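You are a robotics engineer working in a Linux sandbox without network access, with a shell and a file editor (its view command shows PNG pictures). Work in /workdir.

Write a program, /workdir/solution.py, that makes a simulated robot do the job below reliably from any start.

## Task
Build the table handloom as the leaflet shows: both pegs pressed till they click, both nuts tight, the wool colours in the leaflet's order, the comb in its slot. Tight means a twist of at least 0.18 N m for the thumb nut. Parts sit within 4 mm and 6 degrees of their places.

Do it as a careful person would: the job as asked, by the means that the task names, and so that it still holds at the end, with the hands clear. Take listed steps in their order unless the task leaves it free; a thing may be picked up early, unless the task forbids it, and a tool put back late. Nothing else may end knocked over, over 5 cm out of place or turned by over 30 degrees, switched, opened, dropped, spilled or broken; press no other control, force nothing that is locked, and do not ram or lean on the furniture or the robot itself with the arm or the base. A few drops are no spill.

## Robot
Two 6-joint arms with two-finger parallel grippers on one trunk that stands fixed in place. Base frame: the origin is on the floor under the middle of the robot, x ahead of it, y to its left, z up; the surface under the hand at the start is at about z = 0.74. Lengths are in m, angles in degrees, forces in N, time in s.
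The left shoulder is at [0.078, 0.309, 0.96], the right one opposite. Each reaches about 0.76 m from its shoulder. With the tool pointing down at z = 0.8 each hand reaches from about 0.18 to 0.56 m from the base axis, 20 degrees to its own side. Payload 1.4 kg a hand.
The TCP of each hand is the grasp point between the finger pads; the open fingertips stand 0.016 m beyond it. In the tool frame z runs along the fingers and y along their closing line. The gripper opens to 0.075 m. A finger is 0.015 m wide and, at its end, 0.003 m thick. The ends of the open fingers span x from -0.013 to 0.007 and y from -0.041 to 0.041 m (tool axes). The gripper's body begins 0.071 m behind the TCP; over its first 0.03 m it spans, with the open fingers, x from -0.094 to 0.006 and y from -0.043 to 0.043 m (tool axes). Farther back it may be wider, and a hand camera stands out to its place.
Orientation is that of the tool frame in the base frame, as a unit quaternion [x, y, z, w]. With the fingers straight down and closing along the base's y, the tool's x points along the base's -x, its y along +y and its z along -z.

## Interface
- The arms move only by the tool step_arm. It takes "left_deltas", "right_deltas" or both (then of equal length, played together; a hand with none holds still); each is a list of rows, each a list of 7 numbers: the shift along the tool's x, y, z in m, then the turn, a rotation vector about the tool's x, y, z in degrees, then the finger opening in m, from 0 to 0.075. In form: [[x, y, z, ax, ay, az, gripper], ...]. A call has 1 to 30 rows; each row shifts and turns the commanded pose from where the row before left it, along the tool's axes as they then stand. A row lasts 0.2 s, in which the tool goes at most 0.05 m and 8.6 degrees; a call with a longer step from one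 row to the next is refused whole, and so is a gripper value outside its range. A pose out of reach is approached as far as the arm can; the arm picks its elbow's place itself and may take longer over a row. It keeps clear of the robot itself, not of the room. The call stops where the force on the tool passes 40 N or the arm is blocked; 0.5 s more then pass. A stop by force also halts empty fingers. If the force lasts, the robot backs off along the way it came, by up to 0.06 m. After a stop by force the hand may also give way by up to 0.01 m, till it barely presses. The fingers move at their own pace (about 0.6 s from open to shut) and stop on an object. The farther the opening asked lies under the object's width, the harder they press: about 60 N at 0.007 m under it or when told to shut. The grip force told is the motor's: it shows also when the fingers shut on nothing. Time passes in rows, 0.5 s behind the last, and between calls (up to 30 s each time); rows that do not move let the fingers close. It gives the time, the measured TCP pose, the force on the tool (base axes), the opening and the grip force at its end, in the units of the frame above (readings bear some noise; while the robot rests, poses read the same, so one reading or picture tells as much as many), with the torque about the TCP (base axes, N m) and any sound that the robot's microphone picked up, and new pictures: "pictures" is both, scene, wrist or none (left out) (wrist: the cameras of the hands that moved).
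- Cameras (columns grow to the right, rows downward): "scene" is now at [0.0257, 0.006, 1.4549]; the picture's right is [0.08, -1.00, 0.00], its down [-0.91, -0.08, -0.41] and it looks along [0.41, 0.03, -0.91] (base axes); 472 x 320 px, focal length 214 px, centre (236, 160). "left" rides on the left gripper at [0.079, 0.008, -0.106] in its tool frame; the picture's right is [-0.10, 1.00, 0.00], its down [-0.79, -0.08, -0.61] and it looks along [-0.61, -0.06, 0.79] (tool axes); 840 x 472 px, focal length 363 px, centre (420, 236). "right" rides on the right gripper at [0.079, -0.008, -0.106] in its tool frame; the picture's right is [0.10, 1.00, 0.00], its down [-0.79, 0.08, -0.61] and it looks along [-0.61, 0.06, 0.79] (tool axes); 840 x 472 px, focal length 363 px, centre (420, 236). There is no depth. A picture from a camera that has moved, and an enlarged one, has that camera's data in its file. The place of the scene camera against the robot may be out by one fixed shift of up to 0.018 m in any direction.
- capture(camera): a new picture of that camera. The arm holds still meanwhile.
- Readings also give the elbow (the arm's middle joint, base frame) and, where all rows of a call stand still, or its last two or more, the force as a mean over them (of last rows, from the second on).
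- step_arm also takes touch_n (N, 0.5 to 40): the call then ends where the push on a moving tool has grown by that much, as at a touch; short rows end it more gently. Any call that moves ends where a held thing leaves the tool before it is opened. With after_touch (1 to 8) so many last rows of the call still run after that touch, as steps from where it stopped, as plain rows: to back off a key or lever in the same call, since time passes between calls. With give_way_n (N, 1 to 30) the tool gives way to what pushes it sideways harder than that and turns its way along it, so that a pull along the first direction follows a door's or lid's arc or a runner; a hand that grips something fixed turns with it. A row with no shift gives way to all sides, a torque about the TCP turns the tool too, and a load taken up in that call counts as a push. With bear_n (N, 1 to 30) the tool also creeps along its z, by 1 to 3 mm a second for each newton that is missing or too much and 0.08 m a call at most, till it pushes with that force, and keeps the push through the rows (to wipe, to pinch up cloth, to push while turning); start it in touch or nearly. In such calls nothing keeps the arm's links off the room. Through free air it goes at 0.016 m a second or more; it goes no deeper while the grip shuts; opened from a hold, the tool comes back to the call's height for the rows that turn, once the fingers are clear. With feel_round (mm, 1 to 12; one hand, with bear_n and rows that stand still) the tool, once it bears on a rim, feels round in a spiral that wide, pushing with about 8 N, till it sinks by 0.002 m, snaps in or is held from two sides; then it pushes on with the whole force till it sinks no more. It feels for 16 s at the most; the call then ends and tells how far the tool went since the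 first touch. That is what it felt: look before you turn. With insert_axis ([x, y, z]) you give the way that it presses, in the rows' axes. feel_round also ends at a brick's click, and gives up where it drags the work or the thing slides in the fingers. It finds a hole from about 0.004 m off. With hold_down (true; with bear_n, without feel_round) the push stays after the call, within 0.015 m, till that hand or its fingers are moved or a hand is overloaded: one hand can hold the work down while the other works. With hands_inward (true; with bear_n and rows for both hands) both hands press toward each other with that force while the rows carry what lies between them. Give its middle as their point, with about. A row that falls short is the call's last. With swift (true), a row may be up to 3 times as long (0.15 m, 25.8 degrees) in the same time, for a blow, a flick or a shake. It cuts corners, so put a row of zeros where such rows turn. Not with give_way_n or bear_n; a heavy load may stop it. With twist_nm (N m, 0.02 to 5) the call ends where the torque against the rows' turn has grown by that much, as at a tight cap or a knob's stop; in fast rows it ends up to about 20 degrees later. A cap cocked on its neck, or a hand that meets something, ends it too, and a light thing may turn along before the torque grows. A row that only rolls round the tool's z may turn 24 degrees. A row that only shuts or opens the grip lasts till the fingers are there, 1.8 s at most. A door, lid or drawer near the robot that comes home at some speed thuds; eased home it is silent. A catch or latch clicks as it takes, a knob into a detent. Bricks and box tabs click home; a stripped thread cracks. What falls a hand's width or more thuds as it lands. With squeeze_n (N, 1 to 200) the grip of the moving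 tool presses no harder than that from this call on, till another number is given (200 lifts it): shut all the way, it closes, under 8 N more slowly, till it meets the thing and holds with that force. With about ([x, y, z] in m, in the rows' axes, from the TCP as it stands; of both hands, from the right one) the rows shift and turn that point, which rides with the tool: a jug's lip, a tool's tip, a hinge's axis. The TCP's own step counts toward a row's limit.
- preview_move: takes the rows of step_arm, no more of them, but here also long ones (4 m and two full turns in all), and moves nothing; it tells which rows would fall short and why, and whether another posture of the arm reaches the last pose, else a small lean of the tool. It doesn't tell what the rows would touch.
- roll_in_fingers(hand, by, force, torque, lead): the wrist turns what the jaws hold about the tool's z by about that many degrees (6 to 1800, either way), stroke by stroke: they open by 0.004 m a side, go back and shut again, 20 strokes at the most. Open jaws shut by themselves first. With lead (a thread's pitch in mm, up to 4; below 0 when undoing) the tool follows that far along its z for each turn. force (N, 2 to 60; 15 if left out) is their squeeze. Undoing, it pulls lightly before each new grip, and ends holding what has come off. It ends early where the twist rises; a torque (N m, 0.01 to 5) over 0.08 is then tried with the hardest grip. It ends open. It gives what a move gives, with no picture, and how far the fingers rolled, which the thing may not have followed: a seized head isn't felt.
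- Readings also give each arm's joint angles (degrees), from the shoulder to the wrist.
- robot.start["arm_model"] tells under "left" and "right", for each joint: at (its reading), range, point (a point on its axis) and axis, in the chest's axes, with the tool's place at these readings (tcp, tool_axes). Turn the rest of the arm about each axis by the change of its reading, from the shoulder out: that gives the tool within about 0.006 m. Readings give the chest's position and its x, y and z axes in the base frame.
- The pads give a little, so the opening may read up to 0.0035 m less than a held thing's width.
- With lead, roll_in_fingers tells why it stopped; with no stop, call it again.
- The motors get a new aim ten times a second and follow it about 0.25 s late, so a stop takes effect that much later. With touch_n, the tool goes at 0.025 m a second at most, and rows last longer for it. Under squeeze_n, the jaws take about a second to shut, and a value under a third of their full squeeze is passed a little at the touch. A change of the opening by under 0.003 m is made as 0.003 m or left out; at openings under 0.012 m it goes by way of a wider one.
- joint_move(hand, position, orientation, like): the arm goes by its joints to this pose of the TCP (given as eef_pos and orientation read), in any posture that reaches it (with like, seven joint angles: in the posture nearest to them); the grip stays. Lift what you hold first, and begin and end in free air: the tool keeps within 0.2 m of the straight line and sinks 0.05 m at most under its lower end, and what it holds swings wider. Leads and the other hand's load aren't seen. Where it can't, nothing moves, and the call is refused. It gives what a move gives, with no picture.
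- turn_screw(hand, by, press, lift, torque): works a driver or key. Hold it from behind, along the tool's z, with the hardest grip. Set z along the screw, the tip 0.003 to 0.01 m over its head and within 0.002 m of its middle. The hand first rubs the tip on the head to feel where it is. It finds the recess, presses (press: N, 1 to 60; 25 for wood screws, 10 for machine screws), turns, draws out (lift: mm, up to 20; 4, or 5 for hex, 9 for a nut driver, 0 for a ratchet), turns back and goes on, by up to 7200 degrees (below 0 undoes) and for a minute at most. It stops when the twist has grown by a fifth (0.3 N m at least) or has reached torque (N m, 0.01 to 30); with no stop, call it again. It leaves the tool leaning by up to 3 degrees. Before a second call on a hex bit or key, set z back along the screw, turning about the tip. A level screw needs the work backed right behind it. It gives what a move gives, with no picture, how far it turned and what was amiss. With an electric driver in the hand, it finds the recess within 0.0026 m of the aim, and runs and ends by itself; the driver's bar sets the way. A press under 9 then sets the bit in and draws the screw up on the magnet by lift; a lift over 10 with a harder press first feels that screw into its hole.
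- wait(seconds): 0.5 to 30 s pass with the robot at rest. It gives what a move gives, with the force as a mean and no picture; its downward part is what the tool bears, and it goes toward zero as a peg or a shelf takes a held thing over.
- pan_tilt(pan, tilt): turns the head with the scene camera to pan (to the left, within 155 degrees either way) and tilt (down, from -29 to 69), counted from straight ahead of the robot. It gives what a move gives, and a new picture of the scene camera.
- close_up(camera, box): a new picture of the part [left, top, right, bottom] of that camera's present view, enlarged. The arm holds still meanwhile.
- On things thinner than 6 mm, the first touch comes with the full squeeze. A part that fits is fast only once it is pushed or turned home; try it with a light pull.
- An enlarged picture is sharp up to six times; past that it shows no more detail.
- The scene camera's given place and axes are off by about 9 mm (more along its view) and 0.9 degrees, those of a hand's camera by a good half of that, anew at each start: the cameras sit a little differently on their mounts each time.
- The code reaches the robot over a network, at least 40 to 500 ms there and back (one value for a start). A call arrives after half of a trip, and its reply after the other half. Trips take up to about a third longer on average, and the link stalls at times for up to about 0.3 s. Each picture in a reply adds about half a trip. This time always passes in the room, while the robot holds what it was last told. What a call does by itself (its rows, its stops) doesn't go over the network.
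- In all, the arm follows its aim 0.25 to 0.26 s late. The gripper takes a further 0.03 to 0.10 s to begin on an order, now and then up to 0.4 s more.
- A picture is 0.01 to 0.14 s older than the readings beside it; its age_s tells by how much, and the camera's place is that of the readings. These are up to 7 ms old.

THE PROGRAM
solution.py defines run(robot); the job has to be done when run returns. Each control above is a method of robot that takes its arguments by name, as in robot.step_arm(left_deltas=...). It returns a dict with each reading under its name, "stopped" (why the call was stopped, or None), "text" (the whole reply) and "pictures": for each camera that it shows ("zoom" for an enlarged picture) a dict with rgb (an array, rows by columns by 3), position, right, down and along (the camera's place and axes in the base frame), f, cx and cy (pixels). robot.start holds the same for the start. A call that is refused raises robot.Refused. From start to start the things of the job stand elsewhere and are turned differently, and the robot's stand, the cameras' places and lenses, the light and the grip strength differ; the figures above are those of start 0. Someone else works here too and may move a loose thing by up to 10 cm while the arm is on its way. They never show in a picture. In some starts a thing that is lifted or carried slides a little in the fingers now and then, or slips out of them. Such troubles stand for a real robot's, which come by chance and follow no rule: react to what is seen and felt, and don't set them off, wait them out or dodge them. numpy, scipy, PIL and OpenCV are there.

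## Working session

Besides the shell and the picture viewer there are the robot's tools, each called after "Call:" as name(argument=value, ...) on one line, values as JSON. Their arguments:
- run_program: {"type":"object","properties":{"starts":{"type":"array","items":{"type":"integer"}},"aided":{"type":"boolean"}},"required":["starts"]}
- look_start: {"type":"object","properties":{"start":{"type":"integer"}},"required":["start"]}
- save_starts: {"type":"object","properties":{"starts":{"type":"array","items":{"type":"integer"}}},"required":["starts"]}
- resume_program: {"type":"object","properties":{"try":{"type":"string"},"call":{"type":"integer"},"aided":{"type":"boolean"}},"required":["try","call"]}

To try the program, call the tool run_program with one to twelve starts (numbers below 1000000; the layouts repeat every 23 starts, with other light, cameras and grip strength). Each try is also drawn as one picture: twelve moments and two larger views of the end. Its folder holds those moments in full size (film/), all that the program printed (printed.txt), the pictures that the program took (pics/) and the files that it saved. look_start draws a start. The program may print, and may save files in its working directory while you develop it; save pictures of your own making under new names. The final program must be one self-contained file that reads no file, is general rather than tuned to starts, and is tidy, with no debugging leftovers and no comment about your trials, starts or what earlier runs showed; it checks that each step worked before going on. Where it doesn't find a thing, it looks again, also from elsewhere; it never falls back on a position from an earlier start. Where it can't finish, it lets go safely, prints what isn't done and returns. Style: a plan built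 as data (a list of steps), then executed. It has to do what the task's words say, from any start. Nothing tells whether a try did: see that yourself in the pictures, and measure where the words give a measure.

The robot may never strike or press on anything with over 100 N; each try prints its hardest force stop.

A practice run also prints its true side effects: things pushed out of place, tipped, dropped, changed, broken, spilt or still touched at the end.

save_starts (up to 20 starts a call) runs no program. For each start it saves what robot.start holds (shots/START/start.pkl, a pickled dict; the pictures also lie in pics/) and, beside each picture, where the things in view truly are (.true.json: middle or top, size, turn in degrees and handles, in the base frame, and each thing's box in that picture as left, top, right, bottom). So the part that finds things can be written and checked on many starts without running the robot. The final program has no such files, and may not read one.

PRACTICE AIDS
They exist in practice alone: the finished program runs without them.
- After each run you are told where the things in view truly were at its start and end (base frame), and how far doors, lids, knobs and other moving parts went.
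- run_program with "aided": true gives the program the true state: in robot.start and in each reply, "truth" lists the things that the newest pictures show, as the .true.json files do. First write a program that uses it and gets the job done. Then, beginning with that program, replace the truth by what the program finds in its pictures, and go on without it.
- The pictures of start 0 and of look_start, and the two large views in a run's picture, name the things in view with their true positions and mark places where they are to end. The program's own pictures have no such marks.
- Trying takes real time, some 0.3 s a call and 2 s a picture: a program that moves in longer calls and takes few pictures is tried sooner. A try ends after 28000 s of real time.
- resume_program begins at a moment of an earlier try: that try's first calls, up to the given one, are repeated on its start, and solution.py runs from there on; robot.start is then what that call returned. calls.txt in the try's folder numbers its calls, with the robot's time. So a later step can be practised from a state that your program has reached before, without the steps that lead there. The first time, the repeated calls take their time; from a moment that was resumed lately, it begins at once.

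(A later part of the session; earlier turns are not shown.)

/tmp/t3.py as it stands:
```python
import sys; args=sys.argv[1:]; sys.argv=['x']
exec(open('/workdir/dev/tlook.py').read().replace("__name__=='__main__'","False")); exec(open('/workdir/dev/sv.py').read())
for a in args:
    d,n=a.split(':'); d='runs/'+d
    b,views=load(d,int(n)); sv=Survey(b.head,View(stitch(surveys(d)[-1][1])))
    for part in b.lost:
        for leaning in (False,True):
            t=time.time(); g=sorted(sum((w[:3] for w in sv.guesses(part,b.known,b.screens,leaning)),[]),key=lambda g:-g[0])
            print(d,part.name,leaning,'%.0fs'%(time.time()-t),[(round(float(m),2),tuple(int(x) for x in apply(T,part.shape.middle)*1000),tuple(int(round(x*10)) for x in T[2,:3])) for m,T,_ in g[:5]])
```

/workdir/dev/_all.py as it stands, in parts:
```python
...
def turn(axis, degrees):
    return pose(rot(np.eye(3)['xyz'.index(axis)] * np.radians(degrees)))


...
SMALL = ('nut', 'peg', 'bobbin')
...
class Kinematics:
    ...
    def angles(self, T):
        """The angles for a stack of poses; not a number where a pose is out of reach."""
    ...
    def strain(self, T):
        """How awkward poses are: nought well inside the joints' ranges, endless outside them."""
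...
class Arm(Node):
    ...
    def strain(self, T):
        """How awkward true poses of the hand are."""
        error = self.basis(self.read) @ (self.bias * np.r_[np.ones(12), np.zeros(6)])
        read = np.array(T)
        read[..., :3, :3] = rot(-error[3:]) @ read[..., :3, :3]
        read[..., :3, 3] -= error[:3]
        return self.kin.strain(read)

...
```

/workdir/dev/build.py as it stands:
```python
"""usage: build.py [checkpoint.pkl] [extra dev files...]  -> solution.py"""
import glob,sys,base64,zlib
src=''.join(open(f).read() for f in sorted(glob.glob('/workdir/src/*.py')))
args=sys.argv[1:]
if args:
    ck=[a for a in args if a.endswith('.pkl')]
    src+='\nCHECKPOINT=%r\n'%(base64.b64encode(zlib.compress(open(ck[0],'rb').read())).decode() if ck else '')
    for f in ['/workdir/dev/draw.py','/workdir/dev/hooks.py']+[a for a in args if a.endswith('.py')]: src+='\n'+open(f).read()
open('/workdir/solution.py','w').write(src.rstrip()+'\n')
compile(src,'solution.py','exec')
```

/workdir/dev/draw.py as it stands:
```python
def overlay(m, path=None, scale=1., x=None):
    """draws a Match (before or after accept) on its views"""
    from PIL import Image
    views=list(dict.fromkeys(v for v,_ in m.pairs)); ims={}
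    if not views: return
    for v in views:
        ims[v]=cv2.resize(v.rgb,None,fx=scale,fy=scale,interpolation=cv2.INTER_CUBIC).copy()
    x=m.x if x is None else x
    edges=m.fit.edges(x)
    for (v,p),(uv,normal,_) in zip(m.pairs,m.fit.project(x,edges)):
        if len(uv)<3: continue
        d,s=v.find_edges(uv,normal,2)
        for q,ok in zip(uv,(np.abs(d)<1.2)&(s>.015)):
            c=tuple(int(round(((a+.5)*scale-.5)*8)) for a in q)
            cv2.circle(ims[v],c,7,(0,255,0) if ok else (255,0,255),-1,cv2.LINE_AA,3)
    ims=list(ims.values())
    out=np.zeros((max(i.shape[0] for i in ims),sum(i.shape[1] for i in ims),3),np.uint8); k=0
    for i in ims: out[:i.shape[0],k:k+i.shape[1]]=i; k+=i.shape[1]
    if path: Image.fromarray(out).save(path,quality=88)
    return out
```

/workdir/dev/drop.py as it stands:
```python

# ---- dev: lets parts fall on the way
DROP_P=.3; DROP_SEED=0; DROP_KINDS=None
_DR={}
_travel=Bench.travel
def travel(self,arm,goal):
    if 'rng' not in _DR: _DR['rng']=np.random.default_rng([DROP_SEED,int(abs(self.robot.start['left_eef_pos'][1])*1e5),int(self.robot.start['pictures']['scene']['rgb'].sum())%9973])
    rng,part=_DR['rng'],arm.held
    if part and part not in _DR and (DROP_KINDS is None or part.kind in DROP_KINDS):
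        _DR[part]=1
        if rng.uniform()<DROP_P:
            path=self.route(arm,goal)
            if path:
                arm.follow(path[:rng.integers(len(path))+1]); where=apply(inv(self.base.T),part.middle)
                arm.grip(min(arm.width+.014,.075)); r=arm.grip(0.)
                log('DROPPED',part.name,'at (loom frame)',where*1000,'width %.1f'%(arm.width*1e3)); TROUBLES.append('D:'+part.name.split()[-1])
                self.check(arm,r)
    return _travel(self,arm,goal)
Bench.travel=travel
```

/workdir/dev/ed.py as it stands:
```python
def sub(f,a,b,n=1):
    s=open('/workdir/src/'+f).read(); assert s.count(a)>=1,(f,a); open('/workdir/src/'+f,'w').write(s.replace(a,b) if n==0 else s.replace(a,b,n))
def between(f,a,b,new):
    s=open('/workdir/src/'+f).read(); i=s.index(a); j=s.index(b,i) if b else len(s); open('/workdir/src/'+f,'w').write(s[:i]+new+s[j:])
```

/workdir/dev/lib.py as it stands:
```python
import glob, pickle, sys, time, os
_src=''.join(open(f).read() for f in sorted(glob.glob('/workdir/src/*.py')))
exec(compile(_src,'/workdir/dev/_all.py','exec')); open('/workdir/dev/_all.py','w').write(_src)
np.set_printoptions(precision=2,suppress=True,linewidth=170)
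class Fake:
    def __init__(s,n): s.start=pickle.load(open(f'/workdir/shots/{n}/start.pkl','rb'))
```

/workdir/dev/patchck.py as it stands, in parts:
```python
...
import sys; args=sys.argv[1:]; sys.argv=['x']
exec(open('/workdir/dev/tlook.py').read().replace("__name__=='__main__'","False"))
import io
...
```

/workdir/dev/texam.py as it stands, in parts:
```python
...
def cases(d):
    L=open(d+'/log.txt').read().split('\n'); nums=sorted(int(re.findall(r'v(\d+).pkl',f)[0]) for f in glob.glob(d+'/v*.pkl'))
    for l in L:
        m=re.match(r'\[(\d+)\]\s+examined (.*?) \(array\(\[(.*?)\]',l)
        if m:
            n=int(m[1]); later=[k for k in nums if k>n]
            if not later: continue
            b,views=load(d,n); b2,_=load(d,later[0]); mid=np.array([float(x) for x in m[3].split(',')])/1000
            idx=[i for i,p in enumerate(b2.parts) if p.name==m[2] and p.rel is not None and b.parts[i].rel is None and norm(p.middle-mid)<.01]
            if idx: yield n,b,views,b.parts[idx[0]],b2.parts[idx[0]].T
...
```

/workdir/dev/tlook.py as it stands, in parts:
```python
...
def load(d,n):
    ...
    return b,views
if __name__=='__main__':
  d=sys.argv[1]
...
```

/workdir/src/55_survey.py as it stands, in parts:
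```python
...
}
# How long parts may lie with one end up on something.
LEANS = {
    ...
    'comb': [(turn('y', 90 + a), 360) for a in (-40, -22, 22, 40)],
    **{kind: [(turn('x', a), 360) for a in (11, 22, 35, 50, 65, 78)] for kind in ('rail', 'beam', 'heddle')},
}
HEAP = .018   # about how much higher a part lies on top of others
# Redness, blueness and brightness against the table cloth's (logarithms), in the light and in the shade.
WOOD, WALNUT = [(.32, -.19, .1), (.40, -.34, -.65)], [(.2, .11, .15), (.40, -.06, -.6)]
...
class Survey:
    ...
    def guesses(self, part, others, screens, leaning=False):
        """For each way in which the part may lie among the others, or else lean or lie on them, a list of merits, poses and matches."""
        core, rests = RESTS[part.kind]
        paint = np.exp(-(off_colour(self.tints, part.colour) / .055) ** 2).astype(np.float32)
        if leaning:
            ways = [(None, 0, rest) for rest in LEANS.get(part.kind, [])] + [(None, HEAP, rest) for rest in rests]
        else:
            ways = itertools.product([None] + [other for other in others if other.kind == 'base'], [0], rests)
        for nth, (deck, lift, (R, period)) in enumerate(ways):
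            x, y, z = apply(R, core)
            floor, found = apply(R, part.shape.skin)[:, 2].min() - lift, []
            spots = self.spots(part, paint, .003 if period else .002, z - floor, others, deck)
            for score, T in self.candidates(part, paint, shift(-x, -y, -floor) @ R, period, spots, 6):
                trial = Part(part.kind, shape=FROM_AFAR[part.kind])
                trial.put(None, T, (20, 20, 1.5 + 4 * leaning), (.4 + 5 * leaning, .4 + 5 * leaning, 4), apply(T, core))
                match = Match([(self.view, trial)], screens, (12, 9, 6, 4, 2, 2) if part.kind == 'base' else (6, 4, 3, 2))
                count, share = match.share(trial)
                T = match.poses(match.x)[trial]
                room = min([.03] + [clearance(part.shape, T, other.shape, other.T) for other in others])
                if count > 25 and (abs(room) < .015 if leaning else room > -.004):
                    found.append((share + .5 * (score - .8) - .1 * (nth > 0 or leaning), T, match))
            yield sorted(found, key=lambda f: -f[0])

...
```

Call:
resume_program(try="042_start72", call=543, aided=true)

```text
start 72: the program ran to its end; ended at 980 s after 119 calls; force stops 0; side effects: none; picture: runs/047_start72/film.png
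truly, at the start (base frame, m): loom base middle [0.61, 0.033, 0.767], turned -93.0 degrees; warp beam middle [0.507, -0.206, 0.757], turned 2.0 degrees; red heddle rod middle [0.509, -0.252, 0.754], turned 2.0 degrees; warp beam middle [0.511, -0.299, 0.757], turned 2.0 degrees; loom upright middle [0.576, 0.426, 0.754], turned -88.0 degrees; loom upright middle [0.574, 0.338, 0.754], turned -88.0 degrees; bobbin rail middle [0.535, 0.243, 0.766], turned -2.0 degrees; red wool bobbin middle [0.618, -0.348, 0.764], turned -88.0 degrees; blue wool bobbin middle [0.458, -0.355, 0.764], turned -88.0 degrees; cream wool bobbin middle [0.54, -0.412, 0.764], turned -88.0 degrees; green wool bobbin middle [0.62, -0.408, 0.764], turned -88.0 degrees; yellow wool bobbin middle [0.46, -0.415, 0.764], turned -88.0 degrees; black wool bobbin middle [0.538, -0.351, 0.764], turned -88.0 degrees; small beating comb middle [0.407, 0.337, 0.755], turned 178.0 degrees; warping peg middle [0.378, -0.358, 0.77], turned -88.0 degrees; thumb nut middle [0.396, 0.44, 0.755], turned -92.0 degrees
truly, at the end (base frame, m): loom base middle [0.399, 0.006, 0.767], turned -90.0 degrees; warp beam middle [0.405, 0.006, 0.801], turned 91.0 degrees; red heddle rod middle [0.405, 0.004, 0.845], turned 90.0 degrees; warp beam middle [0.404, 0.007, 0.889], turned -89.0 degrees; loom upright middle [0.42, -0.104, 0.843], turned -89.0 degrees; loom upright middle [0.418, 0.117, 0.843], turned -90.0 degrees; bobbin rail middle [0.535, 0.243, 0.766], turned -2.0 degrees; red wool bobbin middle [0.618, -0.348, 0.764], turned -88.0 degrees; green wool bobbin middle [0.62, -0.408, 0.764], turned -88.0 degrees; small beating comb middle [0.407, 0.337, 0.755], turned 178.0 degrees; warping peg middle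 [0.338, 0.091, 0.801], turned -12.0 degrees; thumb nut middle [0.396, 0.44, 0.755], turned -92.0 degrees; warping peg middle [0.34, -0.079, 0.8], turned 150.0 degrees; thumb nut middle [0.446, 0.439, 0.755], turned -92.0 degrees; right loom tray middle [0.501, -0.316, 0.747], turned -88.0 degrees; left loom tray middle [0.518, 0.344, 0.747], turned -92.0 degrees
calls 662 real 135 troubles ['551 beam?']
```

Call:
resume_program(try="042_start73", call=433, aided=true)

```text
start 73: the program ran to its end; ended at 1793 s after 516 calls; force stops 0; side effects: none; picture: runs/048_start73/film.png
truly, at the start (base frame, m): loom base middle [0.582, 0.041, 0.767], turned -84.0 degrees; warp beam middle [0.483, -0.166, 0.757], turned 2.0 degrees; red heddle rod middle [0.484, -0.212, 0.754], turned 2.0 degrees; warp beam middle [0.486, -0.259, 0.757], turned 2.0 degrees; loom upright middle [0.549, 0.469, 0.754], turned -99.0 degrees; loom upright middle [0.529, 0.383, 0.754], turned -99.0 degrees; bobbin rail middle [0.473, 0.297, 0.766], turned -13.0 degrees; red wool bobbin middle [0.593, -0.308, 0.764], turned -88.0 degrees; blue wool bobbin middle [0.434, -0.315, 0.764], turned -88.0 degrees; cream wool bobbin middle [0.516, -0.372, 0.764], turned -88.0 degrees; green wool bobbin middle [0.596, -0.369, 0.764], turned -88.0 degrees; yellow wool bobbin middle [0.436, -0.375, 0.764], turned -88.0 degrees; black wool bobbin middle [0.513, -0.311, 0.764], turned -88.0 degrees; small beating comb middle [0.366, 0.415, 0.755], turned 167.0 degrees; warping peg middle [0.354, -0.318, 0.77], turned -88.0 degrees; thumb nut middle [0.374, 0.518, 0.755], turned -103.0 degrees
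truly, at the end (base frame, m): loom base middle [0.378, 0.019, 0.767], turned -89.0 degrees; warp beam middle [0.483, -0.166, 0.757], turned 2.0 degrees; red heddle rod middle [0.484, -0.212, 0.754], turned 2.0 degrees; warp beam middle [0.486, -0.259, 0.757], turned 2.0 degrees; loom upright middle [0.401, -0.091, 0.843], turned -89.0 degrees; loom upright middle [0.397, 0.129, 0.843], turned -89.0 degrees; bobbin rail middle [0.473, 0.297, 0.766], turned -13.0 degrees; blue wool bobbin middle [0.434, -0.315, 0.764], turned -88.0 degrees; cream wool bobbin middle [0.516, -0.372, 0.764], turned -88.0 degrees; yellow wool bobbin middle [0.436, -0.375, 0.764], turned -88.0 degrees; black wool bobbin middle [0.513, -0.311, 0.764], turned -88.0 degrees; warping peg middle [0.317, 0.103, 0.801], turned -27.0 degrees; warping peg middle [0.319, -0.067, 0.8], turned -72.0 degrees; right loom tray middle [0.477, -0.276, 0.747], turned -88.0 degrees; left loom tray middle [0.476, 0.4, 0.747], turned -103.0 degrees
calls 949 real 683 troubles ['439 peg?', '593 peg?', '744 peg?']
```

Call:
resume_program(try="042_start77", call=501, aided=true)

```text
start 77: the program ran to its end; ended at 827 s after 125 calls; force stops 0; side effects: none; picture: runs/049_start77/film.png
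truly, at the start (base frame, m): loom base middle [0.563, 0.118, 0.767], turned -74.0 degrees; warp beam middle [0.481, -0.114, 0.757], turned 11.0 degrees; red heddle rod middle [0.49, -0.16, 0.754], turned 11.0 degrees; warp beam middle [0.499, -0.206, 0.757], turned 11.0 degrees; loom upright middle [0.528, 0.532, 0.754], turned -82.0 degrees; loom upright middle [0.534, 0.444, 0.754], turned -82.0 degrees; bobbin rail middle [0.506, 0.345, 0.766], turned 4.0 degrees; red wool bobbin middle [0.612, -0.239, 0.764], turned -79.0 degrees; blue wool bobbin middle [0.455, -0.269, 0.764], turned -79.0 degrees; cream wool bobbin middle [0.545, -0.313, 0.764], turned -79.0 degrees; green wool bobbin middle [0.623, -0.298, 0.764], turned -79.0 degrees; yellow wool bobbin middle [0.466, -0.328, 0.764], turned -79.0 degrees; black wool bobbin middle [0.533, -0.254, 0.764], turned -79.0 degrees; small beating comb middle [0.369, 0.425, 0.755], turned -176.0 degrees; warping peg middle [0.376, -0.284, 0.77], turned -79.0 degrees; thumb nut middle [0.347, 0.527, 0.755], turned -86.0 degrees
truly, at the end (base frame, m): loom base middle [0.381, 0.071, 0.767], turned -91.0 degrees; warp beam middle [0.389, 0.07, 0.801], turned 89.0 degrees; red heddle rod middle [0.387, 0.071, 0.845], turned 89.0 degrees; warp beam middle [0.499, -0.206, 0.757], turned 11.0 degrees; loom upright middle [0.4, -0.04, 0.843], turned -91.0 degrees; loom upright middle [0.402, 0.181, 0.843], turned -91.0 degrees; bobbin rail middle [0.523, 0.393, 0.766], turned 3.0 degrees; red wool bobbin middle [0.612, -0.239, 0.764], turned -79.0 degrees; cream wool bobbin middle [0.545, -0.313, 0.764], turned -79.0 degrees; green wool bobbin middle [0.623, -0.298, 0.764], turned -79.0 degrees; yellow wool bobbin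 middle [0.466, -0.328, 0.764], turned -79.0 degrees; black wool bobbin middle [0.533, -0.254, 0.764], turned -79.0 degrees; small beating comb middle [0.369, 0.425, 0.755], turned -176.0 degrees; warping peg middle [0.322, 0.156, 0.801], turned 86.0 degrees; thumb nut middle [0.347, 0.527, 0.755], turned -86.0 degrees; warping peg middle [0.321, -0.014, 0.8], turned 101.0 degrees
calls 626 real 122 troubles ['507 heddle?', '581 heddle does not go home']
```

```bash
cd /workdir && W=170 ./lg 048_start73 | grep -E 'examine|!!!|recovered|pinch|set_down' | grep -v 'examined peg None' | cut -c1-150 | awk 'NR<=9 || NR>40' | head -40
```

```text
[439] !!! TROUBLE Missing('the peg is not where it was') loose:2016 <- press_peg:2170 <- carry_out:2348
[449]    examine peg [((434, 146, 786), (0, 1, 0))]
[454]    examine peg [((566, -545, 745), (0, 0, 1))]
[459]    examine peg [((306, 101, 763), (0, 0, 1))]
[464]    examine peg [((391, -256, 774), (0, 1, 0)), ((389, -264, 774), (0, 1, 0)), ((386, -278, 776), (0, 1, 0))]
[472]    examine peg [((573, -186, 756), (0, 1, 0)), ((567, -192, 756), (0, 1, 0))]
[477]    examine peg [((448, 24, 786), (0, 1, 0)), ((444, 26, 786), (0, 1, 0))]
[483]    examine peg [((399, 49, 775), (0, 0, 1))]
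[488]    examine peg [((562, -149, 773), (0, 1, 0)), ((516, -147, 776), (0, 1, 0)), ((492, -151, 763), (0, 0, 1)), ((541, -149, 774), (0, 1, 0)), ((51
[700]    examine peg [((393, -257, 773), (0, 1, 0)), ((408, -214, 773), (0, 1, 0)), ((370, -265, 776), (0, 1, 0))]
[705]    examine peg [((520, -178, 763), (0, 0, 1))]
[716]    examine peg [((434, 97, 786), (0, 1, 0)), ((434, 89, 786), (0, 1, 0)), ((428, 98, 786), (0, 1, 0))]
[727]    examine peg [((411, -241, 756), (0, 1, 0)), ((402, -238, 746), (0, 0, 1))]
[732]    examine peg [((416, -182, 777), (0, 1, 0)), ((393, -187, 774), (0, 1, 0)), ((374, -188, 775), (0, 1, 0)), ((376, -194, 769), (0, 0, 1))]
[737]    examine peg [((394, -250, 763), (0, 0, 1))]
[744] recovered; unknown: ['peg']
[744] !!! TROUBLE Missing('the peg is not where it was') loose:2016 <- press_peg:2170 <- carry_out:2348
[752]    examine peg [((567, -545, 745), (0, 0, 1))]
[757]    examine peg [((524, -333, 745), (0, 0, 1))]
[762]    examine peg [((390, -256, 775), (0, 1, 0)), ((407, -212, 775), (0, 1, 0)), ((389, -264, 774), (0, 1, 0))]
[771]    examine peg [((439, 33, 786), (0, 1, 0)), ((446, 21, 786), (0, 1, 0)), ((446, 22, 786), (0, 1, 0))]
[776]    examine peg [((579, -194, 746), (0, 0, 1)), ((546, -192, 756), (0, 1, 0)), ((569, -192, 756), (0, 1, 0))]
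[781]    examine peg [((503, -9, 750), (0, 1, 0))]
[786]    examine peg [((573, -167, 770), (0, 1, 0)), ((521, -148, 776), (0, 1, 0)), ((565, -167, 773), (0, 1, 0)), ((520, -156, 764), (0, 0, 1)), ((56
[797]    examine peg [((429, -267, 771), (0, 1, 0)), ((436, -266, 770), (0, 1, 0)), ((451, -266, 770), (0, 1, 0))]
[808]    examine peg [((390, -137, 786), (0, 1, 0))]
[814]    examine peg [((419, -178, 775), (0, 1, 0)), ((412, -179, 774), (0, 1, 0))]
[819]    examine peg [((463, -152, 775), (0, 1, 0))]
[830]    examine peg [((393, -257, 772), (0, 1, 0)), ((407, -214, 774), (0, 1, 0)), ((387, -272, 775), (0, 1, 0))]
[840]    examine peg [((434, 92, 786), (0, 1, 0))]
[851]    examine peg [((401, -92, 786), (0, 1, 0))]
[856]    examine peg [((411, -241, 756), (0, 1, 0)), ((400, -240, 745), (0, 0, 1)), ((392, -241, 756), (0, 1, 0))]
[861]    examine peg [((396, -258, 772), (0, 1, 0)), ((413, -184, 779), (0, 1, 0)), ((394, -250, 763), (0, 0, 1))]
[866]    examined peg (array([ 400.5, -233. ,  769.6]), array([0.6, 9. , 4.3]))
[868] recovered; unknown: []
[881]    pinch right peg tilt 5 width 20.2 of 22.0
[891]    set_down peg True [319.1 -32.5 802.3]
[905]    pinch right peg tilt 0 width 20.9 of 22.0
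```

```bash
cd /workdir && python - <<'EOF'
exec(open('/workdir/dev/ed.py').read())
sub('55_survey.py',"# How long parts may lie with one end up on something.","# How parts may lie with one end up on something.")
sub('55_survey.py',"for kind in ('rail', 'beam', 'heddle')},\n}\nHEAP","for kind in ('rail', 'beam', 'heddle')},\n    **{kind: [(turn('x', a), 360) for a in (25, 65, 115, 155)] for kind in SMALL},\n}\nHEAP")
sub('55_survey.py',"LEANS.get(part.kind, [])]","LEANS[part.kind]]")
s=open('/workdir/dev/drop.py').read()
s=s.replace("DROP_P=.3;","DROP_P=.3; DROP_ROWS=14;").replace("path[:rng.integers(len(path))+1]","path[:rng.integers(min(len(path),DROP_ROWS))+1]")
open('/workdir/dev/drop.py','w').write(s)
EOF
python /tmp/t3.py 042_start73:433; grep -n "self.lost" src/*.py | head; python dev/build.py dev/full.py dev/drop.py; rm -rf runs/04[3-6]_*
```

```text
runs/042_start73 peg False 1s [(0.47, (410, 138, 786), (0, 10, 0)), (0.35, (566, -545, 770), (0, 0, 10)), (0.26, (525, -333, 770), (0, 0, 10)), (0.12, (347, 117, 786), (0, 10, 0)), (0.06, (445, -334, 770), (0, 0, 10))]
runs/042_start73 peg True 3s [(0.93, (403, -218, 771), (1, 5, 9)), (0.88, (404, -216, 768), (0, 5, -9)), (0.73, (401, -233, 767), (0, 9, 4)), (0.68, (356, -173, 775), (0, 4, 9)), (0.66, (387, -267, 768), (0, 5, -9))]
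src/60_bench.py:250:                 for leaning in (False, True) for part in self.lost]
src/60_bench.py:254:                if poses and part in self.lost:
src/60_bench.py:277:            if self.lost and arm.strain(lookout) < np.inf:
src/75_fitter.py:127:        return part in self.lost or norm(gap(goal(), part.T)[:2]) < .025
src/80_builder.py:9:        if self.lost:
```

Call:
run_program(starts=[92,93,94,97,99,101], aided=true)

```text
start 92: the program ran to its end; ended at 2391 s after 1739 calls; force stops 0; side effects: none; picture: runs/050_start92/film.png
truly, at the start (base frame, m): loom base middle [0.548, 0.055, 0.767], turned -99.0 degrees; warp beam middle [0.501, -0.165, 0.757], turned -1.0 degrees; red heddle rod middle [0.501, -0.212, 0.754], turned -1.0 degrees; warp beam middle [0.5, -0.258, 0.757], turned -1.0 degrees; loom upright middle [0.547, 0.465, 0.754], turned -93.0 degrees; loom upright middle [0.537, 0.377, 0.754], turned -93.0 degrees; bobbin rail middle [0.489, 0.286, 0.766], turned -7.0 degrees; red wool bobbin middle [0.604, -0.314, 0.764], turned -91.0 degrees; blue wool bobbin middle [0.444, -0.311, 0.764], turned -91.0 degrees; cream wool bobbin middle [0.523, -0.373, 0.764], turned -91.0 degrees; green wool bobbin middle [0.603, -0.374, 0.764], turned -91.0 degrees; yellow wool bobbin middle [0.443, -0.372, 0.764], turned -91.0 degrees; black wool bobbin middle [0.524, -0.312, 0.764], turned -91.0 degrees; small beating comb middle [0.371, 0.392, 0.755], turned 173.0 degrees; warping peg middle [0.364, -0.31, 0.77], turned -91.0 degrees; thumb nut middle [0.369, 0.496, 0.755], turned -97.0 degrees
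truly, at the end (base frame, m): loom base middle [0.383, 0.018, 0.767], turned -94.0 degrees; warp beam middle [0.39, 0.018, 0.801], turned 86.0 degrees; red heddle rod middle [0.39, 0.019, 0.845], turned 87.0 degrees; warp beam middle [0.39, 0.018, 0.889], turned 87.0 degrees; loom upright middle [0.398, -0.093, 0.843], turned -94.0 degrees; loom upright middle [0.411, 0.126, 0.843], turned -94.0 degrees; bobbin rail middle [0.418, 0.016, 0.932], turned -93.0 degrees; red wool bobbin middle [0.422, 0.082, 0.944], turned -76.0 degrees; blue wool bobbin middle [0.42, 0.056, 0.944], turned -29.0 degrees; cream wool bobbin middle [0.419, 0.029, 0.944], turned 81.0 degrees; green wool bobbin middle [0.417, 0.002, 0.944], turned -161.0 degrees; yellow wool bobbin middle [0.416, -0.025, 0.944], turned 40.0 degrees; black wool bobbin middle [0.414, -0.052, 0.944], turned 41.0 degrees; small beating comb middle [0.321, 0.021, 0.789], turned -94.0 degrees; warping peg middle [0.328, 0.107, 0.8], turned -19.0 degrees; thumb nut middle [0.425, 0.125, 0.935], turned -158.0 degrees
calls 1739 real 2096 troubles ['D:nut', '631 nut?', 'D:nut', '858 nut?', 'D:bobbin', '1090 red bobbin?', 'D:bobbin', '1189 blue bobbin?', 'D:bobbin', '1280 cream bobbin?', 'D:bobbin', '1370 green bobbin?', 'D:comb', '1606 comb?']

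start 93: the program ran to its end; ended at 2411 s after 1701 calls; force stops 0; side effects: none; picture: runs/050_start93/film.png
truly, at the start (base frame, m): loom base middle [0.526, 0.106, 0.767], turned -64.0 degrees; warp beam middle [0.465, -0.117, 0.757], turned -1.0 degrees; red heddle rod middle [0.464, -0.164, 0.754], turned -1.0 degrees; warp beam middle [0.462, -0.21, 0.757], turned -1.0 degrees; loom upright middle [0.551, 0.519, 0.754], turned -87.0 degrees; loom upright middle [0.55, 0.431, 0.754], turned -87.0 degrees; bobbin rail middle [0.513, 0.335, 0.766], turned -1.0 degrees; red wool bobbin middle [0.566, -0.266, 0.764], turned -91.0 degrees; blue wool bobbin middle [0.406, -0.263, 0.764], turned -91.0 degrees; cream wool bobbin middle [0.485, -0.325, 0.764], turned -91.0 degrees; green wool bobbin middle [0.565, -0.327, 0.764], turned -91.0 degrees; yellow wool bobbin middle [0.405, -0.323, 0.764], turned -91.0 degrees; black wool bobbin middle [0.486, -0.265, 0.764], turned -91.0 degrees; small beating comb middle [0.384, 0.427, 0.755], turned 179.0 degrees; warping peg middle [0.326, -0.261, 0.77], turned -91.0 degrees; thumb nut middle [0.37, 0.53, 0.755], turned -91.0 degrees
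truly, at the end (base frame, m): loom base middle [0.37, 0.071, 0.767], turned -90.0 degrees; warp beam middle [0.378, 0.072, 0.801], turned 90.0 degrees; red heddle rod middle [0.379, 0.073, 0.845], turned 90.0 degrees; warp beam middle [0.379, 0.073, 0.889], turned 90.0 degrees; loom upright middle [0.391, -0.039, 0.843], turned -91.0 degrees; loom upright middle [0.392, 0.181, 0.843], turned -91.0 degrees; bobbin rail middle [0.405, 0.071, 0.932], turned -90.0 degrees; red wool bobbin middle [0.405, 0.139, 0.944], turned -140.0 degrees; blue wool bobbin middle [0.405, 0.111, 0.944], turned 24.0 degrees; cream wool bobbin middle [0.405, 0.084, 0.944], turned 83.0 degrees; green wool bobbin middle [0.405, 0.057, 0.944], turned 27.0 degrees; yellow wool bobbin middle [0.405, 0.03, 0.944], turned 67.0 degrees; black wool bobbin middle [0.405, 0.003, 0.944], turned 68.0 degrees; small beating comb middle [0.307, 0.071, 0.789], turned -90.0 degrees; warping peg middle [0.31, 0.157, 0.801], turned -93.0 degrees; thumb nut middle [0.404, -0.039, 0.935], turned 137.0 degrees
calls 1701 real 2103 troubles ['D:heddle', '426 heddle?', 'D:nut', '830 nut?', 'D:bobbin', '1140 blue bobbin?', '1196 blue bobbin cannot be brought over its place', '1208 right hand has no free way', 'D:bobbin', '1292 cream bobbin?', 'D:bobbin', '1503 black bobbin?']

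start 94: the program ran to its end; ended at 2571 s after 1702 calls; force stops 0; side effects: none; picture: runs/050_start94/film.png
truly, at the start (base frame, m): loom base middle [0.584, -0.017, 0.767], turned -89.0 degrees; warp beam middle [0.476, -0.26, 0.757], turned 5.0 degrees; red heddle rod middle [0.48, -0.306, 0.754], turned 5.0 degrees; warp beam middle [0.483, -0.353, 0.757], turned 5.0 degrees; loom upright middle [0.534, 0.392, 0.754], turned -83.0 degrees; loom upright middle [0.538, 0.303, 0.754], turned -83.0 degrees; bobbin rail middle [0.506, 0.206, 0.766], turned 2.0 degrees; red wool bobbin middle [0.593, -0.398, 0.764], turned -85.0 degrees; blue wool bobbin middle [0.433, -0.411, 0.764], turned -85.0 degrees; cream wool bobbin middle [0.518, -0.465, 0.764], turned -85.0 degrees; green wool bobbin middle [0.598, -0.458, 0.764], turned -85.0 degrees; yellow wool bobbin middle [0.438, -0.471, 0.764], turned -85.0 degrees; black wool bobbin middle [0.513, -0.404, 0.764], turned -85.0 degrees; small beating comb middle [0.373, 0.29, 0.755], turned -178.0 degrees; warping peg middle [0.353, -0.418, 0.77], turned -85.0 degrees; thumb nut middle [0.353, 0.393, 0.755], turned -88.0 degrees
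truly, at the end (base frame, m): loom base middle [0.371, 0.004, 0.767], turned -91.0 degrees; warp beam middle [0.38, 0.004, 0.801], turned 90.0 degrees; red heddle rod middle [0.38, 0.005, 0.845], turned 90.0 degrees; warp beam middle [0.38, 0.005, 0.889], turned 90.0 degrees; loom upright middle [0.392, -0.106, 0.843], turned -91.0 degrees; loom upright middle [0.393, 0.114, 0.843], turned -91.0 degrees; bobbin rail middle [0.407, 0.004, 0.932], turned -90.0 degrees; red wool bobbin middle [0.407, 0.071, 0.944], turned 20.0 degrees; blue wool bobbin middle [0.407, 0.044, 0.944], turned 6.0 degrees; cream wool bobbin middle [0.406, 0.017, 0.944], turned 21.0 degrees; green wool bobbin middle [0.407, -0.009, 0.944], turned 21.0 degrees; yellow wool bobbin middle [0.406, -0.037, 0.944], turned 79.0 degrees; black wool bobbin middle [0.406, -0.064, 0.944], turned 18.0 degrees; small beating comb middle [0.309, 0.006, 0.789], turned -91.0 degrees; warping peg middle [0.312, 0.09, 0.8], turned -9.0 degrees; thumb nut middle [0.405, -0.106, 0.935], turned -171.0 degrees
calls 1702 real 2196 troubles ['D:peg', '320 peg?', '463 heddle has been moved', 'D:heddle', '492 heddle?', 'D:beam', '659 beam?', 'D:nut', '810 nut?', 'D:bobbin', '1336 cream bobbin?', 'D:bobbin', '1539 black bobbin?']

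start 97: the program ran to its end; ended at 2494 s after 1661 calls; force stops 0; side effects: none; picture: runs/050_start97/film.png
truly, at the start (base frame, m): loom base middle [0.599, -0.013, 0.767], turned -93.0 degrees; warp beam middle [0.539, -0.218, 0.757], turned -1.0 degrees; red heddle rod middle [0.538, -0.264, 0.754], turned -1.0 degrees; warp beam middle [0.538, -0.311, 0.757], turned -1.0 degrees; loom upright middle [0.594, 0.419, 0.754], turned -92.0 degrees; loom upright middle [0.585, 0.331, 0.754], turned -92.0 degrees; bobbin rail middle [0.54, 0.239, 0.766], turned -6.0 degrees; red wool bobbin middle [0.642, -0.366, 0.764], turned -91.0 degrees; blue wool bobbin middle [0.482, -0.364, 0.764], turned -91.0 degrees; cream wool bobbin middle [0.561, -0.426, 0.764], turned -91.0 degrees; green wool bobbin middle [0.641, -0.427, 0.764], turned -91.0 degrees; yellow wool bobbin middle [0.481, -0.424, 0.764], turned -91.0 degrees; black wool bobbin middle [0.562, -0.365, 0.764], turned -91.0 degrees; small beating comb middle [0.419, 0.342, 0.755], turned 174.0 degrees; warping peg middle [0.402, -0.363, 0.77], turned -91.0 degrees; thumb nut middle [0.414, 0.446, 0.755], turned -96.0 degrees
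truly, at the end (base frame, m): loom base middle [0.403, -0.005, 0.767], turned -89.0 degrees; warp beam middle [0.41, -0.005, 0.801], turned 91.0 degrees; red heddle rod middle [0.41, -0.004, 0.845], turned 91.0 degrees; warp beam middle [0.41, -0.006, 0.889], turned 91.0 degrees; loom upright middle [0.427, -0.114, 0.843], turned -89.0 degrees; loom upright middle [0.422, 0.105, 0.843], turned -89.0 degrees; bobbin rail middle [0.438, -0.004, 0.932], turned -89.0 degrees; red wool bobbin middle [0.437, 0.063, 0.944], turned 9.0 degrees; blue wool bobbin middle [0.437, 0.036, 0.944], turned 71.0 degrees; cream wool bobbin middle [0.437, 0.009, 0.944], turned 25.0 degrees; green wool bobbin middle [0.438, -0.018, 0.944], turned 22.0 degrees; yellow wool bobbin middle [0.438, -0.045, 0.944], turned 45.0 degrees; black wool bobbin middle [0.439, -0.072, 0.944], turned -24.0 degrees; small beating comb middle [0.341, -0.007, 0.789], turned -90.0 degrees; warping peg middle [0.341, 0.079, 0.8], turned -29.0 degrees; thumb nut middle [0.435, 0.105, 0.935], turned 71.0 degrees
calls 1661 real 2236 troubles ['68 rail?', '188 upright?', 'D:peg', '392 peg?', '535 heddle?', 'D:heddle', '573 heddle?', 'D:beam', '664 beam?', '740 rail?']

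start 99: the program ran to its end; ended at 2532 s after 1605 calls; force stops 0; side effects: none; picture: runs/050_start99/film.png
truly, at the start (base frame, m): loom base middle [0.546, -0.11, 0.767], turned -89.0 degrees; warp beam middle [0.467, -0.317, 0.757], turned 3.0 degrees; red heddle rod middle [0.47, -0.363, 0.754], turned 3.0 degrees; warp beam middle [0.472, -0.41, 0.757], turned 3.0 degrees; loom upright middle [0.571, 0.308, 0.754], turned -103.0 degrees; loom upright middle [0.545, 0.224, 0.754], turned -103.0 degrees; bobbin rail middle [0.482, 0.142, 0.766], turned -17.0 degrees; red wool bobbin middle [0.579, -0.459, 0.764], turned -87.0 degrees; blue wool bobbin middle [0.419, -0.466, 0.764], turned -87.0 degrees; cream wool bobbin middle [0.502, -0.523, 0.764], turned -87.0 degrees; green wool bobbin middle [0.582, -0.519, 0.764], turned -87.0 degrees; yellow wool bobbin middle [0.422, -0.527, 0.764], turned -87.0 degrees; black wool bobbin middle [0.499, -0.462, 0.764], turned -87.0 degrees; small beating comb middle [0.385, 0.267, 0.755], turned 163.0 degrees; warping peg middle [0.34, -0.47, 0.77], turned -87.0 degrees; thumb nut middle [0.401, 0.37, 0.755], turned -107.0 degrees
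truly, at the end (base frame, m): loom base middle [0.371, -0.047, 0.767], turned -90.0 degrees; warp beam middle [0.378, -0.047, 0.801], turned 90.0 degrees; red heddle rod middle [0.378, -0.047, 0.845], turned 90.0 degrees; warp beam middle [0.379, -0.048, 0.889], turned 90.0 degrees; loom upright middle [0.392, -0.157, 0.843], turned -90.0 degrees; loom upright middle [0.392, 0.063, 0.843], turned -91.0 degrees; bobbin rail middle [0.406, -0.047, 0.932], turned -90.0 degrees; red wool bobbin middle [0.406, 0.02, 0.944], turned -5.0 degrees; blue wool bobbin middle [0.406, -0.007, 0.944], turned 48.0 degrees; cream wool bobbin middle [0.406, -0.033, 0.944], turned 48.0 degrees; green wool bobbin middle [0.406, -0.061, 0.944], turned 24.0 degrees; yellow wool bobbin middle [0.405, -0.088, 0.944], turned 39.0 degrees; black wool bobbin middle [0.405, -0.115, 0.944], turned 47.0 degrees; small beating comb middle [0.308, -0.048, 0.789], turned -89.0 degrees; warping peg middle [0.311, 0.038, 0.8], turned -43.0 degrees; thumb nut middle [0.405, 0.063, 0.935], turned 103.0 degrees
calls 1605 real 2219 troubles ['D:peg', '360 peg?', 'D:beam', '455 beam?', 'D:bobbin', '1374 yellow bobbin?']

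start 101: the program ran to its end; ended at 2973 s after 1792 calls; force stops 0; side effects: none; picture: runs/050_start101/film.png
truly, at the start (base frame, m): loom base middle [0.542, 0.082, 0.767], turned -87.0 degrees; warp beam middle [0.49, -0.174, 0.757], turned 0.0 degrees; red heddle rod middle [0.49, -0.22, 0.754], turned 0.0 degrees; warp beam middle [0.491, -0.267, 0.757], turned 0.0 degrees; loom upright middle [0.521, 0.462, 0.754], turned -86.0 degrees; loom upright middle [0.521, 0.374, 0.754], turned -86.0 degrees; bobbin rail middle [0.485, 0.277, 0.766], turned 0.0 degrees; red wool bobbin middle [0.596, -0.32, 0.764], turned -90.0 degrees; blue wool bobbin middle [0.436, -0.321, 0.764], turned -90.0 degrees; cream wool bobbin middle [0.516, -0.381, 0.764], turned -90.0 degrees; green wool bobbin middle [0.596, -0.381, 0.764], turned -90.0 degrees; yellow wool bobbin middle [0.436, -0.381, 0.764], turned -90.0 degrees; black wool bobbin middle [0.516, -0.321, 0.764], turned -90.0 degrees; small beating comb middle [0.355, 0.368, 0.755], turned 180.0 degrees; warping peg middle [0.356, -0.321, 0.77], turned -90.0 degrees; thumb nut middle [0.34, 0.471, 0.755], turned -90.0 degrees
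truly, at the end (base frame, m): loom base middle [0.382, 0.011, 0.767], turned -93.0 degrees; warp beam middle [0.389, 0.01, 0.801], turned 87.0 degrees; red heddle rod middle [0.389, 0.011, 0.845], turned 87.0 degrees; warp beam middle [0.391, 0.011, 0.889], turned 87.0 degrees; loom upright middle [0.399, -0.099, 0.843], turned -93.0 degrees; loom upright middle [0.408, 0.12, 0.843], turned -93.0 degrees; bobbin rail middle [0.417, 0.009, 0.932], turned -93.0 degrees; red wool bobbin middle [0.421, 0.076, 0.944], turned -23.0 degrees; blue wool bobbin middle [0.419, 0.05, 0.944], turned -26.0 degrees; cream wool bobbin middle [0.417, 0.023, 0.944], turned 80.0 degrees; green wool bobbin middle [0.416, -0.004, 0.944], turned 19.0 degrees; yellow wool bobbin middle [0.415, -0.031, 0.944], turned 63.0 degrees; black wool bobbin middle [0.414, -0.058, 0.944], turned 66.0 degrees; small beating comb middle [0.32, 0.014, 0.789], turned -94.0 degrees; warping peg middle [0.326, 0.099, 0.8], turned -17.0 degrees; thumb nut middle [0.422, 0.119, 0.935], turned 151.0 degrees
calls 1792 real 2536 troubles ['D:upright', '84 upright?', 'D:heddle', '477 heddle?', 'D:bobbin', '1125 blue bobbin?', 'D:bobbin', '1212 cream bobbin?', '1358 cream bobbin?', 'D:comb', '1659 comb?']
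```

```bash
cd /workdir; for a in "050_start93 1170 1225" "050_start97 184 188" "050_start97 530 535" "050_start97 735 740" "050_start101 1352 1358"; do echo "=== $a"; W=190 ./lg $a | grep -vE 'look [0-9]+ .* OK .*ZZZ' | grep -E 'TROUBLE|offset|call|FAILED|recover|pinch|set_down|route|BARRED|OK 0\.[5-7]' | head -18; done; grep -h wring runs/04[12]_*/log.txt runs/050_*/log.txt | cut -c1-120
```

```text
=== 050_start93 1170 1225
[1176]    pinch right blue bobbin tilt 40 width 21.4 of 22.0
[1187]    offset blue bobbin [ 3.8 -3.2 36.7  8.3 -6.9 -0.3]
[1196]    offset blue bobbin [-22.  -13.6   1.6   1.1   2.   -0.2]
[1196] !!! TROUBLE Trouble('the blue bobbin cannot be brought over its place') align:1956 <- insert:1975 <- set_bobbin:2205 <- carry_out:2349
[1199]   call 1199 step_arm {} | right hand out of reach, approached as far as the arm can: row 3 (row 3: the arm can't take that pose from this posture; short by 0.007 m and 0.0 degrees)
[1201] look 1201 ['right', 'scene'] OK 0.62 | r:red=86/0.56 r:blue=177/0.89 r:beam=81/0.33 r:rail=144/0.26 r:upright=85/0.20 r:comb=207/0.59 r:nut=59/0.36 s:blue=120/0.48
[1204] recovered; unknown: []
[1205]    BARRED right 1 right hand would fall short: row 1 (row 1: the arm can't take that pose from this posture; short by 0.194 m and 127.0 degrees; another posture of the arm reaches the
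[1206]    BARRED right 1 right hand would fall short: row 1 (row 1: the arm can't take that pose from this posture; short by 0.194 m and 127.0 degrees; another posture of the arm reaches the
[1207]    BARRED right 1 right hand would fall short: row 1 (row 1: the arm can't take that pose from this posture; short by 0.194 m and 127.0 degrees; another posture of the arm reaches the
[1208]    BARRED right 1 right hand would fall short: row 1 (row 1: the arm can't take that pose from this posture; short by 0.194 m and 127.0 degrees; another posture of the arm reaches the
[1208]    route right 0s None
[1208] !!! TROUBLE Trouble('the right hand has no free way') travel:1526 <- travel:2582 <- hand_over:1805 <- fetch:1917 <- placing:2028
[1213] recovered; unknown: []
=== 050_start97 184 188
[188]   call 188 step_arm {} | stopped in row 10 (left hand): the held thing left the tool; the commanded pose is now the measured one
[188] !!! TROUBLE Missing('the upright is not where it was') check:1533 <- travel:1527 <- travel:2582 <- hand_over:1805 <- fetch:1917
=== 050_start97 530 535
[534]    pinch right heddle tilt 9 width 14.9 of 16.0
[535]   call 535 step_arm {} | stopped in row 4 (right hand): the held thing left the tool; the commanded pose is now the measured one
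[535] !!! TROUBLE Missing('the heddle is not where it was') check:1533 <- pick:1746 <- fetch:1915 <- placing:2028 <- __enter__:141
=== 050_start97 735 740
[739]    pinch left rail tilt 40 width 23.1 of 23.4
[740]   call 740 step_arm {} | stopped in row 4 (left hand): the held thing left the tool; the commanded pose is now the measured one
[740] !!! TROUBLE Missing('the rail is not where it was') check:1533 <- pick:1746 <- fetch:1915 <- placing:2028 <- __enter__:141
=== 050_start101 1352 1358
[1358] recovered; unknown: ['cream bobbin']
[1358] !!! TROUBLE Missing('the cream bobbin is not where it was') loose:2017 <- set_bobbin:2202 <- carry_out:2349
[832]    wring True -0.02 0.01 0.07 0.11 0.13 0.18 0.19 0.26 0.29 0.35 0.41 0.07
[1020]    wring True 0.04 -0.03 0.11 0.15 0.19 0.26 0.28 0.32 0.37 0.42 0.46 0.04
[819]    wring True -0.03 -0.01 0.13 0.15 0.16 0.22 0.25 0.28 0.39 0.45 0.09
[996]    wring True 0.03 0.03 0.12 0.15 0.23 0.23 0.32 0.35 0.39 0.47 0.51 -0.03
[760]    wring True -0.03 -0.04 0.12 0.16 0.20 0.21 0.26 0.35 0.42 0.10
[957]    wring True 0.01 0.02 0.10 0.15 0.15 0.08 0.16 0.19 0.28 0.26 0.29 0.37 0.37 0.45 0.44 0.12
[801]    wring True -0.01 -0.03 0.12 0.18 0.18 0.23 0.24 0.23 0.21 0.30 0.32 0.36 0.44 0.04
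[983]    wring True 0.03 0.00 0.13 0.19 0.20 0.25 0.25 0.19 0.31 0.30 0.31 0.39 0.44 0.49 0.01
[798]    wring True -0.03 0.02 0.17 0.15 0.20 0.29 0.32 0.37 0.45 0.02
[972]    wring True 0.00 0.01 0.08 0.14 0.15 0.24 0.29 0.35 0.33 0.41 0.45 0.03
[766]    wring True -0.01 -0.04 0.10 0.17 0.24 0.27 0.37 0.37 0.02
[1025]    wring True -0.02 0.01 0.13 0.14 0.23 0.21 0.30 0.33 0.38 0.42 0.01
[907]    wring True -0.04 0.00 0.14 0.12 0.21 0.25 0.28 0.28 0.39 0.40 0.12
[1086]    wring True 0.03 0.01 0.14 0.18 0.17 0.24 0.30 0.38 0.44 0.52 0.05
[949]    wring True 0.01 -0.02 0.15 0.13 0.20 0.20 0.26 0.32 0.43 0.43 0.05
[1123]    wring True 0.03 0.02 0.10 0.14 0.18 0.18 0.24 0.35 0.33 0.41 0.45 0.01
[842]    wring True 0.02 -0.03 0.12 0.15 0.19 0.06 0.17 0.23 0.23 0.29 0.36 0.38 0.42 0.48 0.13
[1032]    wring True 0.03 0.05 0.09 0.13 0.16 0.20 0.21 0.26 0.24 0.37 0.33 0.41 0.49 -0.01
[839]    wring True 0.01 0.00 0.13 0.14 0.18 0.24 0.20 0.25 0.34 0.44 0.40 0.04
[1069]    wring True -0.02 0.08 0.11 0.15 0.15 0.22 0.25 0.27 0.35 0.38 0.10
[810]    wring True -0.02 -0.01 0.12 0.19 0.17 0.26 0.30 0.35 0.40 0.06
[1027]    wring True -0.01 0.00 0.22 0.23 0.16 0.10 0.20 0.25 0.30 0.40 0.38 0.00
[1014]    wring True 0.00 -0.03 0.16 0.13 0.23 0.25 0.29 0.36 0.39 0.41 -0.02
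[1191]    wring True 0.01 0.02 0.13 0.10 0.16 0.23 0.22 0.23 0.32 0.37 0.44 0.47 0.09
[1013]    wring True 0.00 0.00 0.10 0.14 0.17 0.25 0.31 0.35 0.42 0.44 0.08
[1206]    wring True 0.02 0.02 0.10 0.11 0.09 0.09 0.15 0.14 0.18 0.19 0.22 0.24 0.24 0.30 0.32 0.35 0.41 0.41 -0.03
[901]    wring True -0.01 -0.01 0.08 0.09 0.11 0.17 0.13 0.18 0.19 0.29 0.28 0.37 0.38 0.11
[1076]    wring True 0.00 -0.05 0.12 0.16 0.21 0.23 0.26 0.17 0.23 0.27 0.34 0.35 0.44 0.51 -0.03
```

```bash
cd /workdir && awk '{ if (match($0,/^\[[0-9]+\]/)) n=substr($0,2,RLENGTH-2)+0; if (n>=1176 && n<=1232) print }' runs/050_start93/log.txt | cut -c1-260 | grep -v BARRED; cat > /tmp/t6.py <<'EOF'
import sys; sys.argv=['x']
exec(open('/workdir/dev/tlook.py').read().replace("__name__=='__main__'","False"))
d='runs/050_start93'
for n in sorted(int(re.findall(r'v(\d+).pkl',f)[0]) for f in glob.glob(d+'/v*.pkl')):
    if 1170<n<1235:
        b,v=load(d,n); a=b.arms[1]; print(n,np.degrees(a.kin.angles(a.read)),a.kin.strain(a.read),(a.read[:3,3]*1000),a.held and a.held.name)
print(np.degrees(a.kin.limits).T)
EOF
python /tmp/t6.py
```

```text
[1176]   call 1176 step_arm {'squeeze_n': 60} | 
[1176]    pinch right blue bobbin tilt 40 width 21.4 of 22.0
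[1178] look 1178 ['right'] OK 0.95 | r:blue=155/0.93
[1178]       right[-0.1 -0.1  0.2  0.   0.1 -0. ] blue[-0.   0.2 -0.1 -0.2 -0.2  0.1]
[1187] look 1187 ['left', 'right', 'scene'] OK 0.93 | l:blue=98/0.90 r:blue=176/0.88 s:blue=35/0.86
[1187]       left[-0.5  0.2  0.7  0.  -0.2  0.4] right[ 0.  -1.6  0.6  0.1 -0.1 -0.1] base[ 0.2 -0.1 -0.  -0.1  0.1 -0.1] blue[  2.4  -0.6   2.2   1.1 -10.   -0.7]
[1187]    offset blue bobbin [ 3.8 -3.2 36.7  8.3 -6.9 -0.3]
[1196] look 1196 ['left', 'right', 'scene'] OK 0.92 | l:blue=92/0.88 r:base=18/1.00 r:blue=177/0.84 r:peg=19/0.63 s:blue=113/0.95
[1196]       left[-0.5 -0.  -0.1  0.  -0.1 -0. ] right[-4.2 -4.  -3.2 -0.1 -0.1  0. ] base[-0.   0.1  0.1  0.  -0.  -0. ] blue[-0.3  0.1 -0.4 -0.2 -1.   0.1]
[1196]    offset blue bobbin [-22.  -13.6   1.6   1.1   2.   -0.2]
[1196] !!! TROUBLE Trouble('the blue bobbin cannot be brought over its place') align:1956 <- insert:1975 <- set_bobbin:2205 <- carry_out:2349
[1199]   call 1199 step_arm {} | right hand out of reach, approached as far as the arm can: row 3 (row 3: the arm can't take that pose from this posture; short by 0.007 m and 0.0 degrees)
[1201] look 1201 ['right', 'scene'] OK 0.62 | r:red=86/0.56 r:blue=177/0.89 r:beam=81/0.33 r:rail=144/0.26 r:upright=85/0.20 r:comb=207/0.59 r:nut=59/0.36 s:blue=120/0.48
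[1201]       right[-1.7 -3.7  1.5 -0.4  0.4  0.2] base[ 0.3 -0.1 -0.2 -0.  -0.   0. ] blue[ 0.3  0.1  0.1 -0.   0.5  0. ]
[1204] recovered; unknown: []
[1208]    route right 0s None
[1208] !!! TROUBLE Trouble('the right hand has no free way') travel:1526 <- travel:2582 <- hand_over:1805 <- fetch:1917 <- placing:2028
[1213] look 1213 ['right', 'scene'] OK 0.90 | r:blue=177/0.90 s:blue=125/0.86
[1213]       right[-4.   7.5  4.   2.7 -0.5 -0.3] base[ 0.3 -0.3 -0.1 -0.1 -0.  -0.1] blue[-0.4  0.2  0.5 -0.1 -0.3  0.1]
[1213] recovered; unknown: []
[1222] look 1222 ['left', 'right', 'scene'] OK 0.91 | l:blue=150/0.93 r:base=188/0.99 r:blue=177/0.95 s:blue=178/0.97
[1222]       left[-1.   0.   0.3  0.5  0.4  0. ] right[ 0.9  0.5  1.3 -0.1 -0.5 -0.1] base[-0.8 -0.5  0.   0.1  0.1  0.3] blue[ 0.5  0.  -0.5 -0.1  0.6  0.1]
[1225] look 1225 ['left', 'right'] OK 0.88 | l:blue=149/0.94 r:base=187/0.97 r:heddle=127/0.69 r:blue=177/0.93
[1225]       left[ 0.7  0.9 -0.3 -0.   0.   0.1] right[-0.1 -0.1  0.1  0.  -0.  -0. ] base[-0.1 -0.1  0.   0.   0.  -0. ] blue[ 0.  -0.   0.1  0.   0.1 -0. ]
[1229]   call 1229 step_arm {'squeeze_n': 60} | 
[1229]    pinch left blue bobbin tilt 98 width 21.8 of 22.0
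1172 [ 24.3  29.3 115.6  23.5 -38.   63.3] 0.0 [ 423.4 -214.3  796. ] None
1178 [ 21.8  26.8 112.4  28.  -37.4  60. ] 0.0 [ 433.1 -227.3  820.7] blue bobbin
1187 [ 46.2  38.7  51.3  55.3   7.4 -10. ] 0.2504848980700179 [ 417.5   92.8 1004.2] blue bobbin
1196 [47.  54.9 24.6 77.8  8.  -9. ] inf [401.6  89.9 977.1] blue bobbin
1201 [47.2  nan  nan  nan  7.8 -9.2] inf [405.4  95.2 987.8] blue bobbin
1213 [46.9  nan  nan  nan  7.8 -9.2] inf [400.3  86.6 973.3] blue bobbin
1222 [ -1.7  -8.4 122.9  32.7  58.2  90.6] 0.02193103664039032 [ 361.7 -144.5 1070.1] blue bobbin
1225 [ -1.7  -8.4 122.9  32.7  58.2  90.6] 0.02193103664039032 [ 361.7 -144.5 1070.1] blue bobbin
1233 [-10.3  -8.8 115.8  52.7  62.8  75.4] 0.07852898408418413 [ 345.7 -182.  1097.1] None
[[-148.  -88.    2.  -88.  -88. -118.]
 [ 173.  118.  175.   88.   88.  118.]]
```

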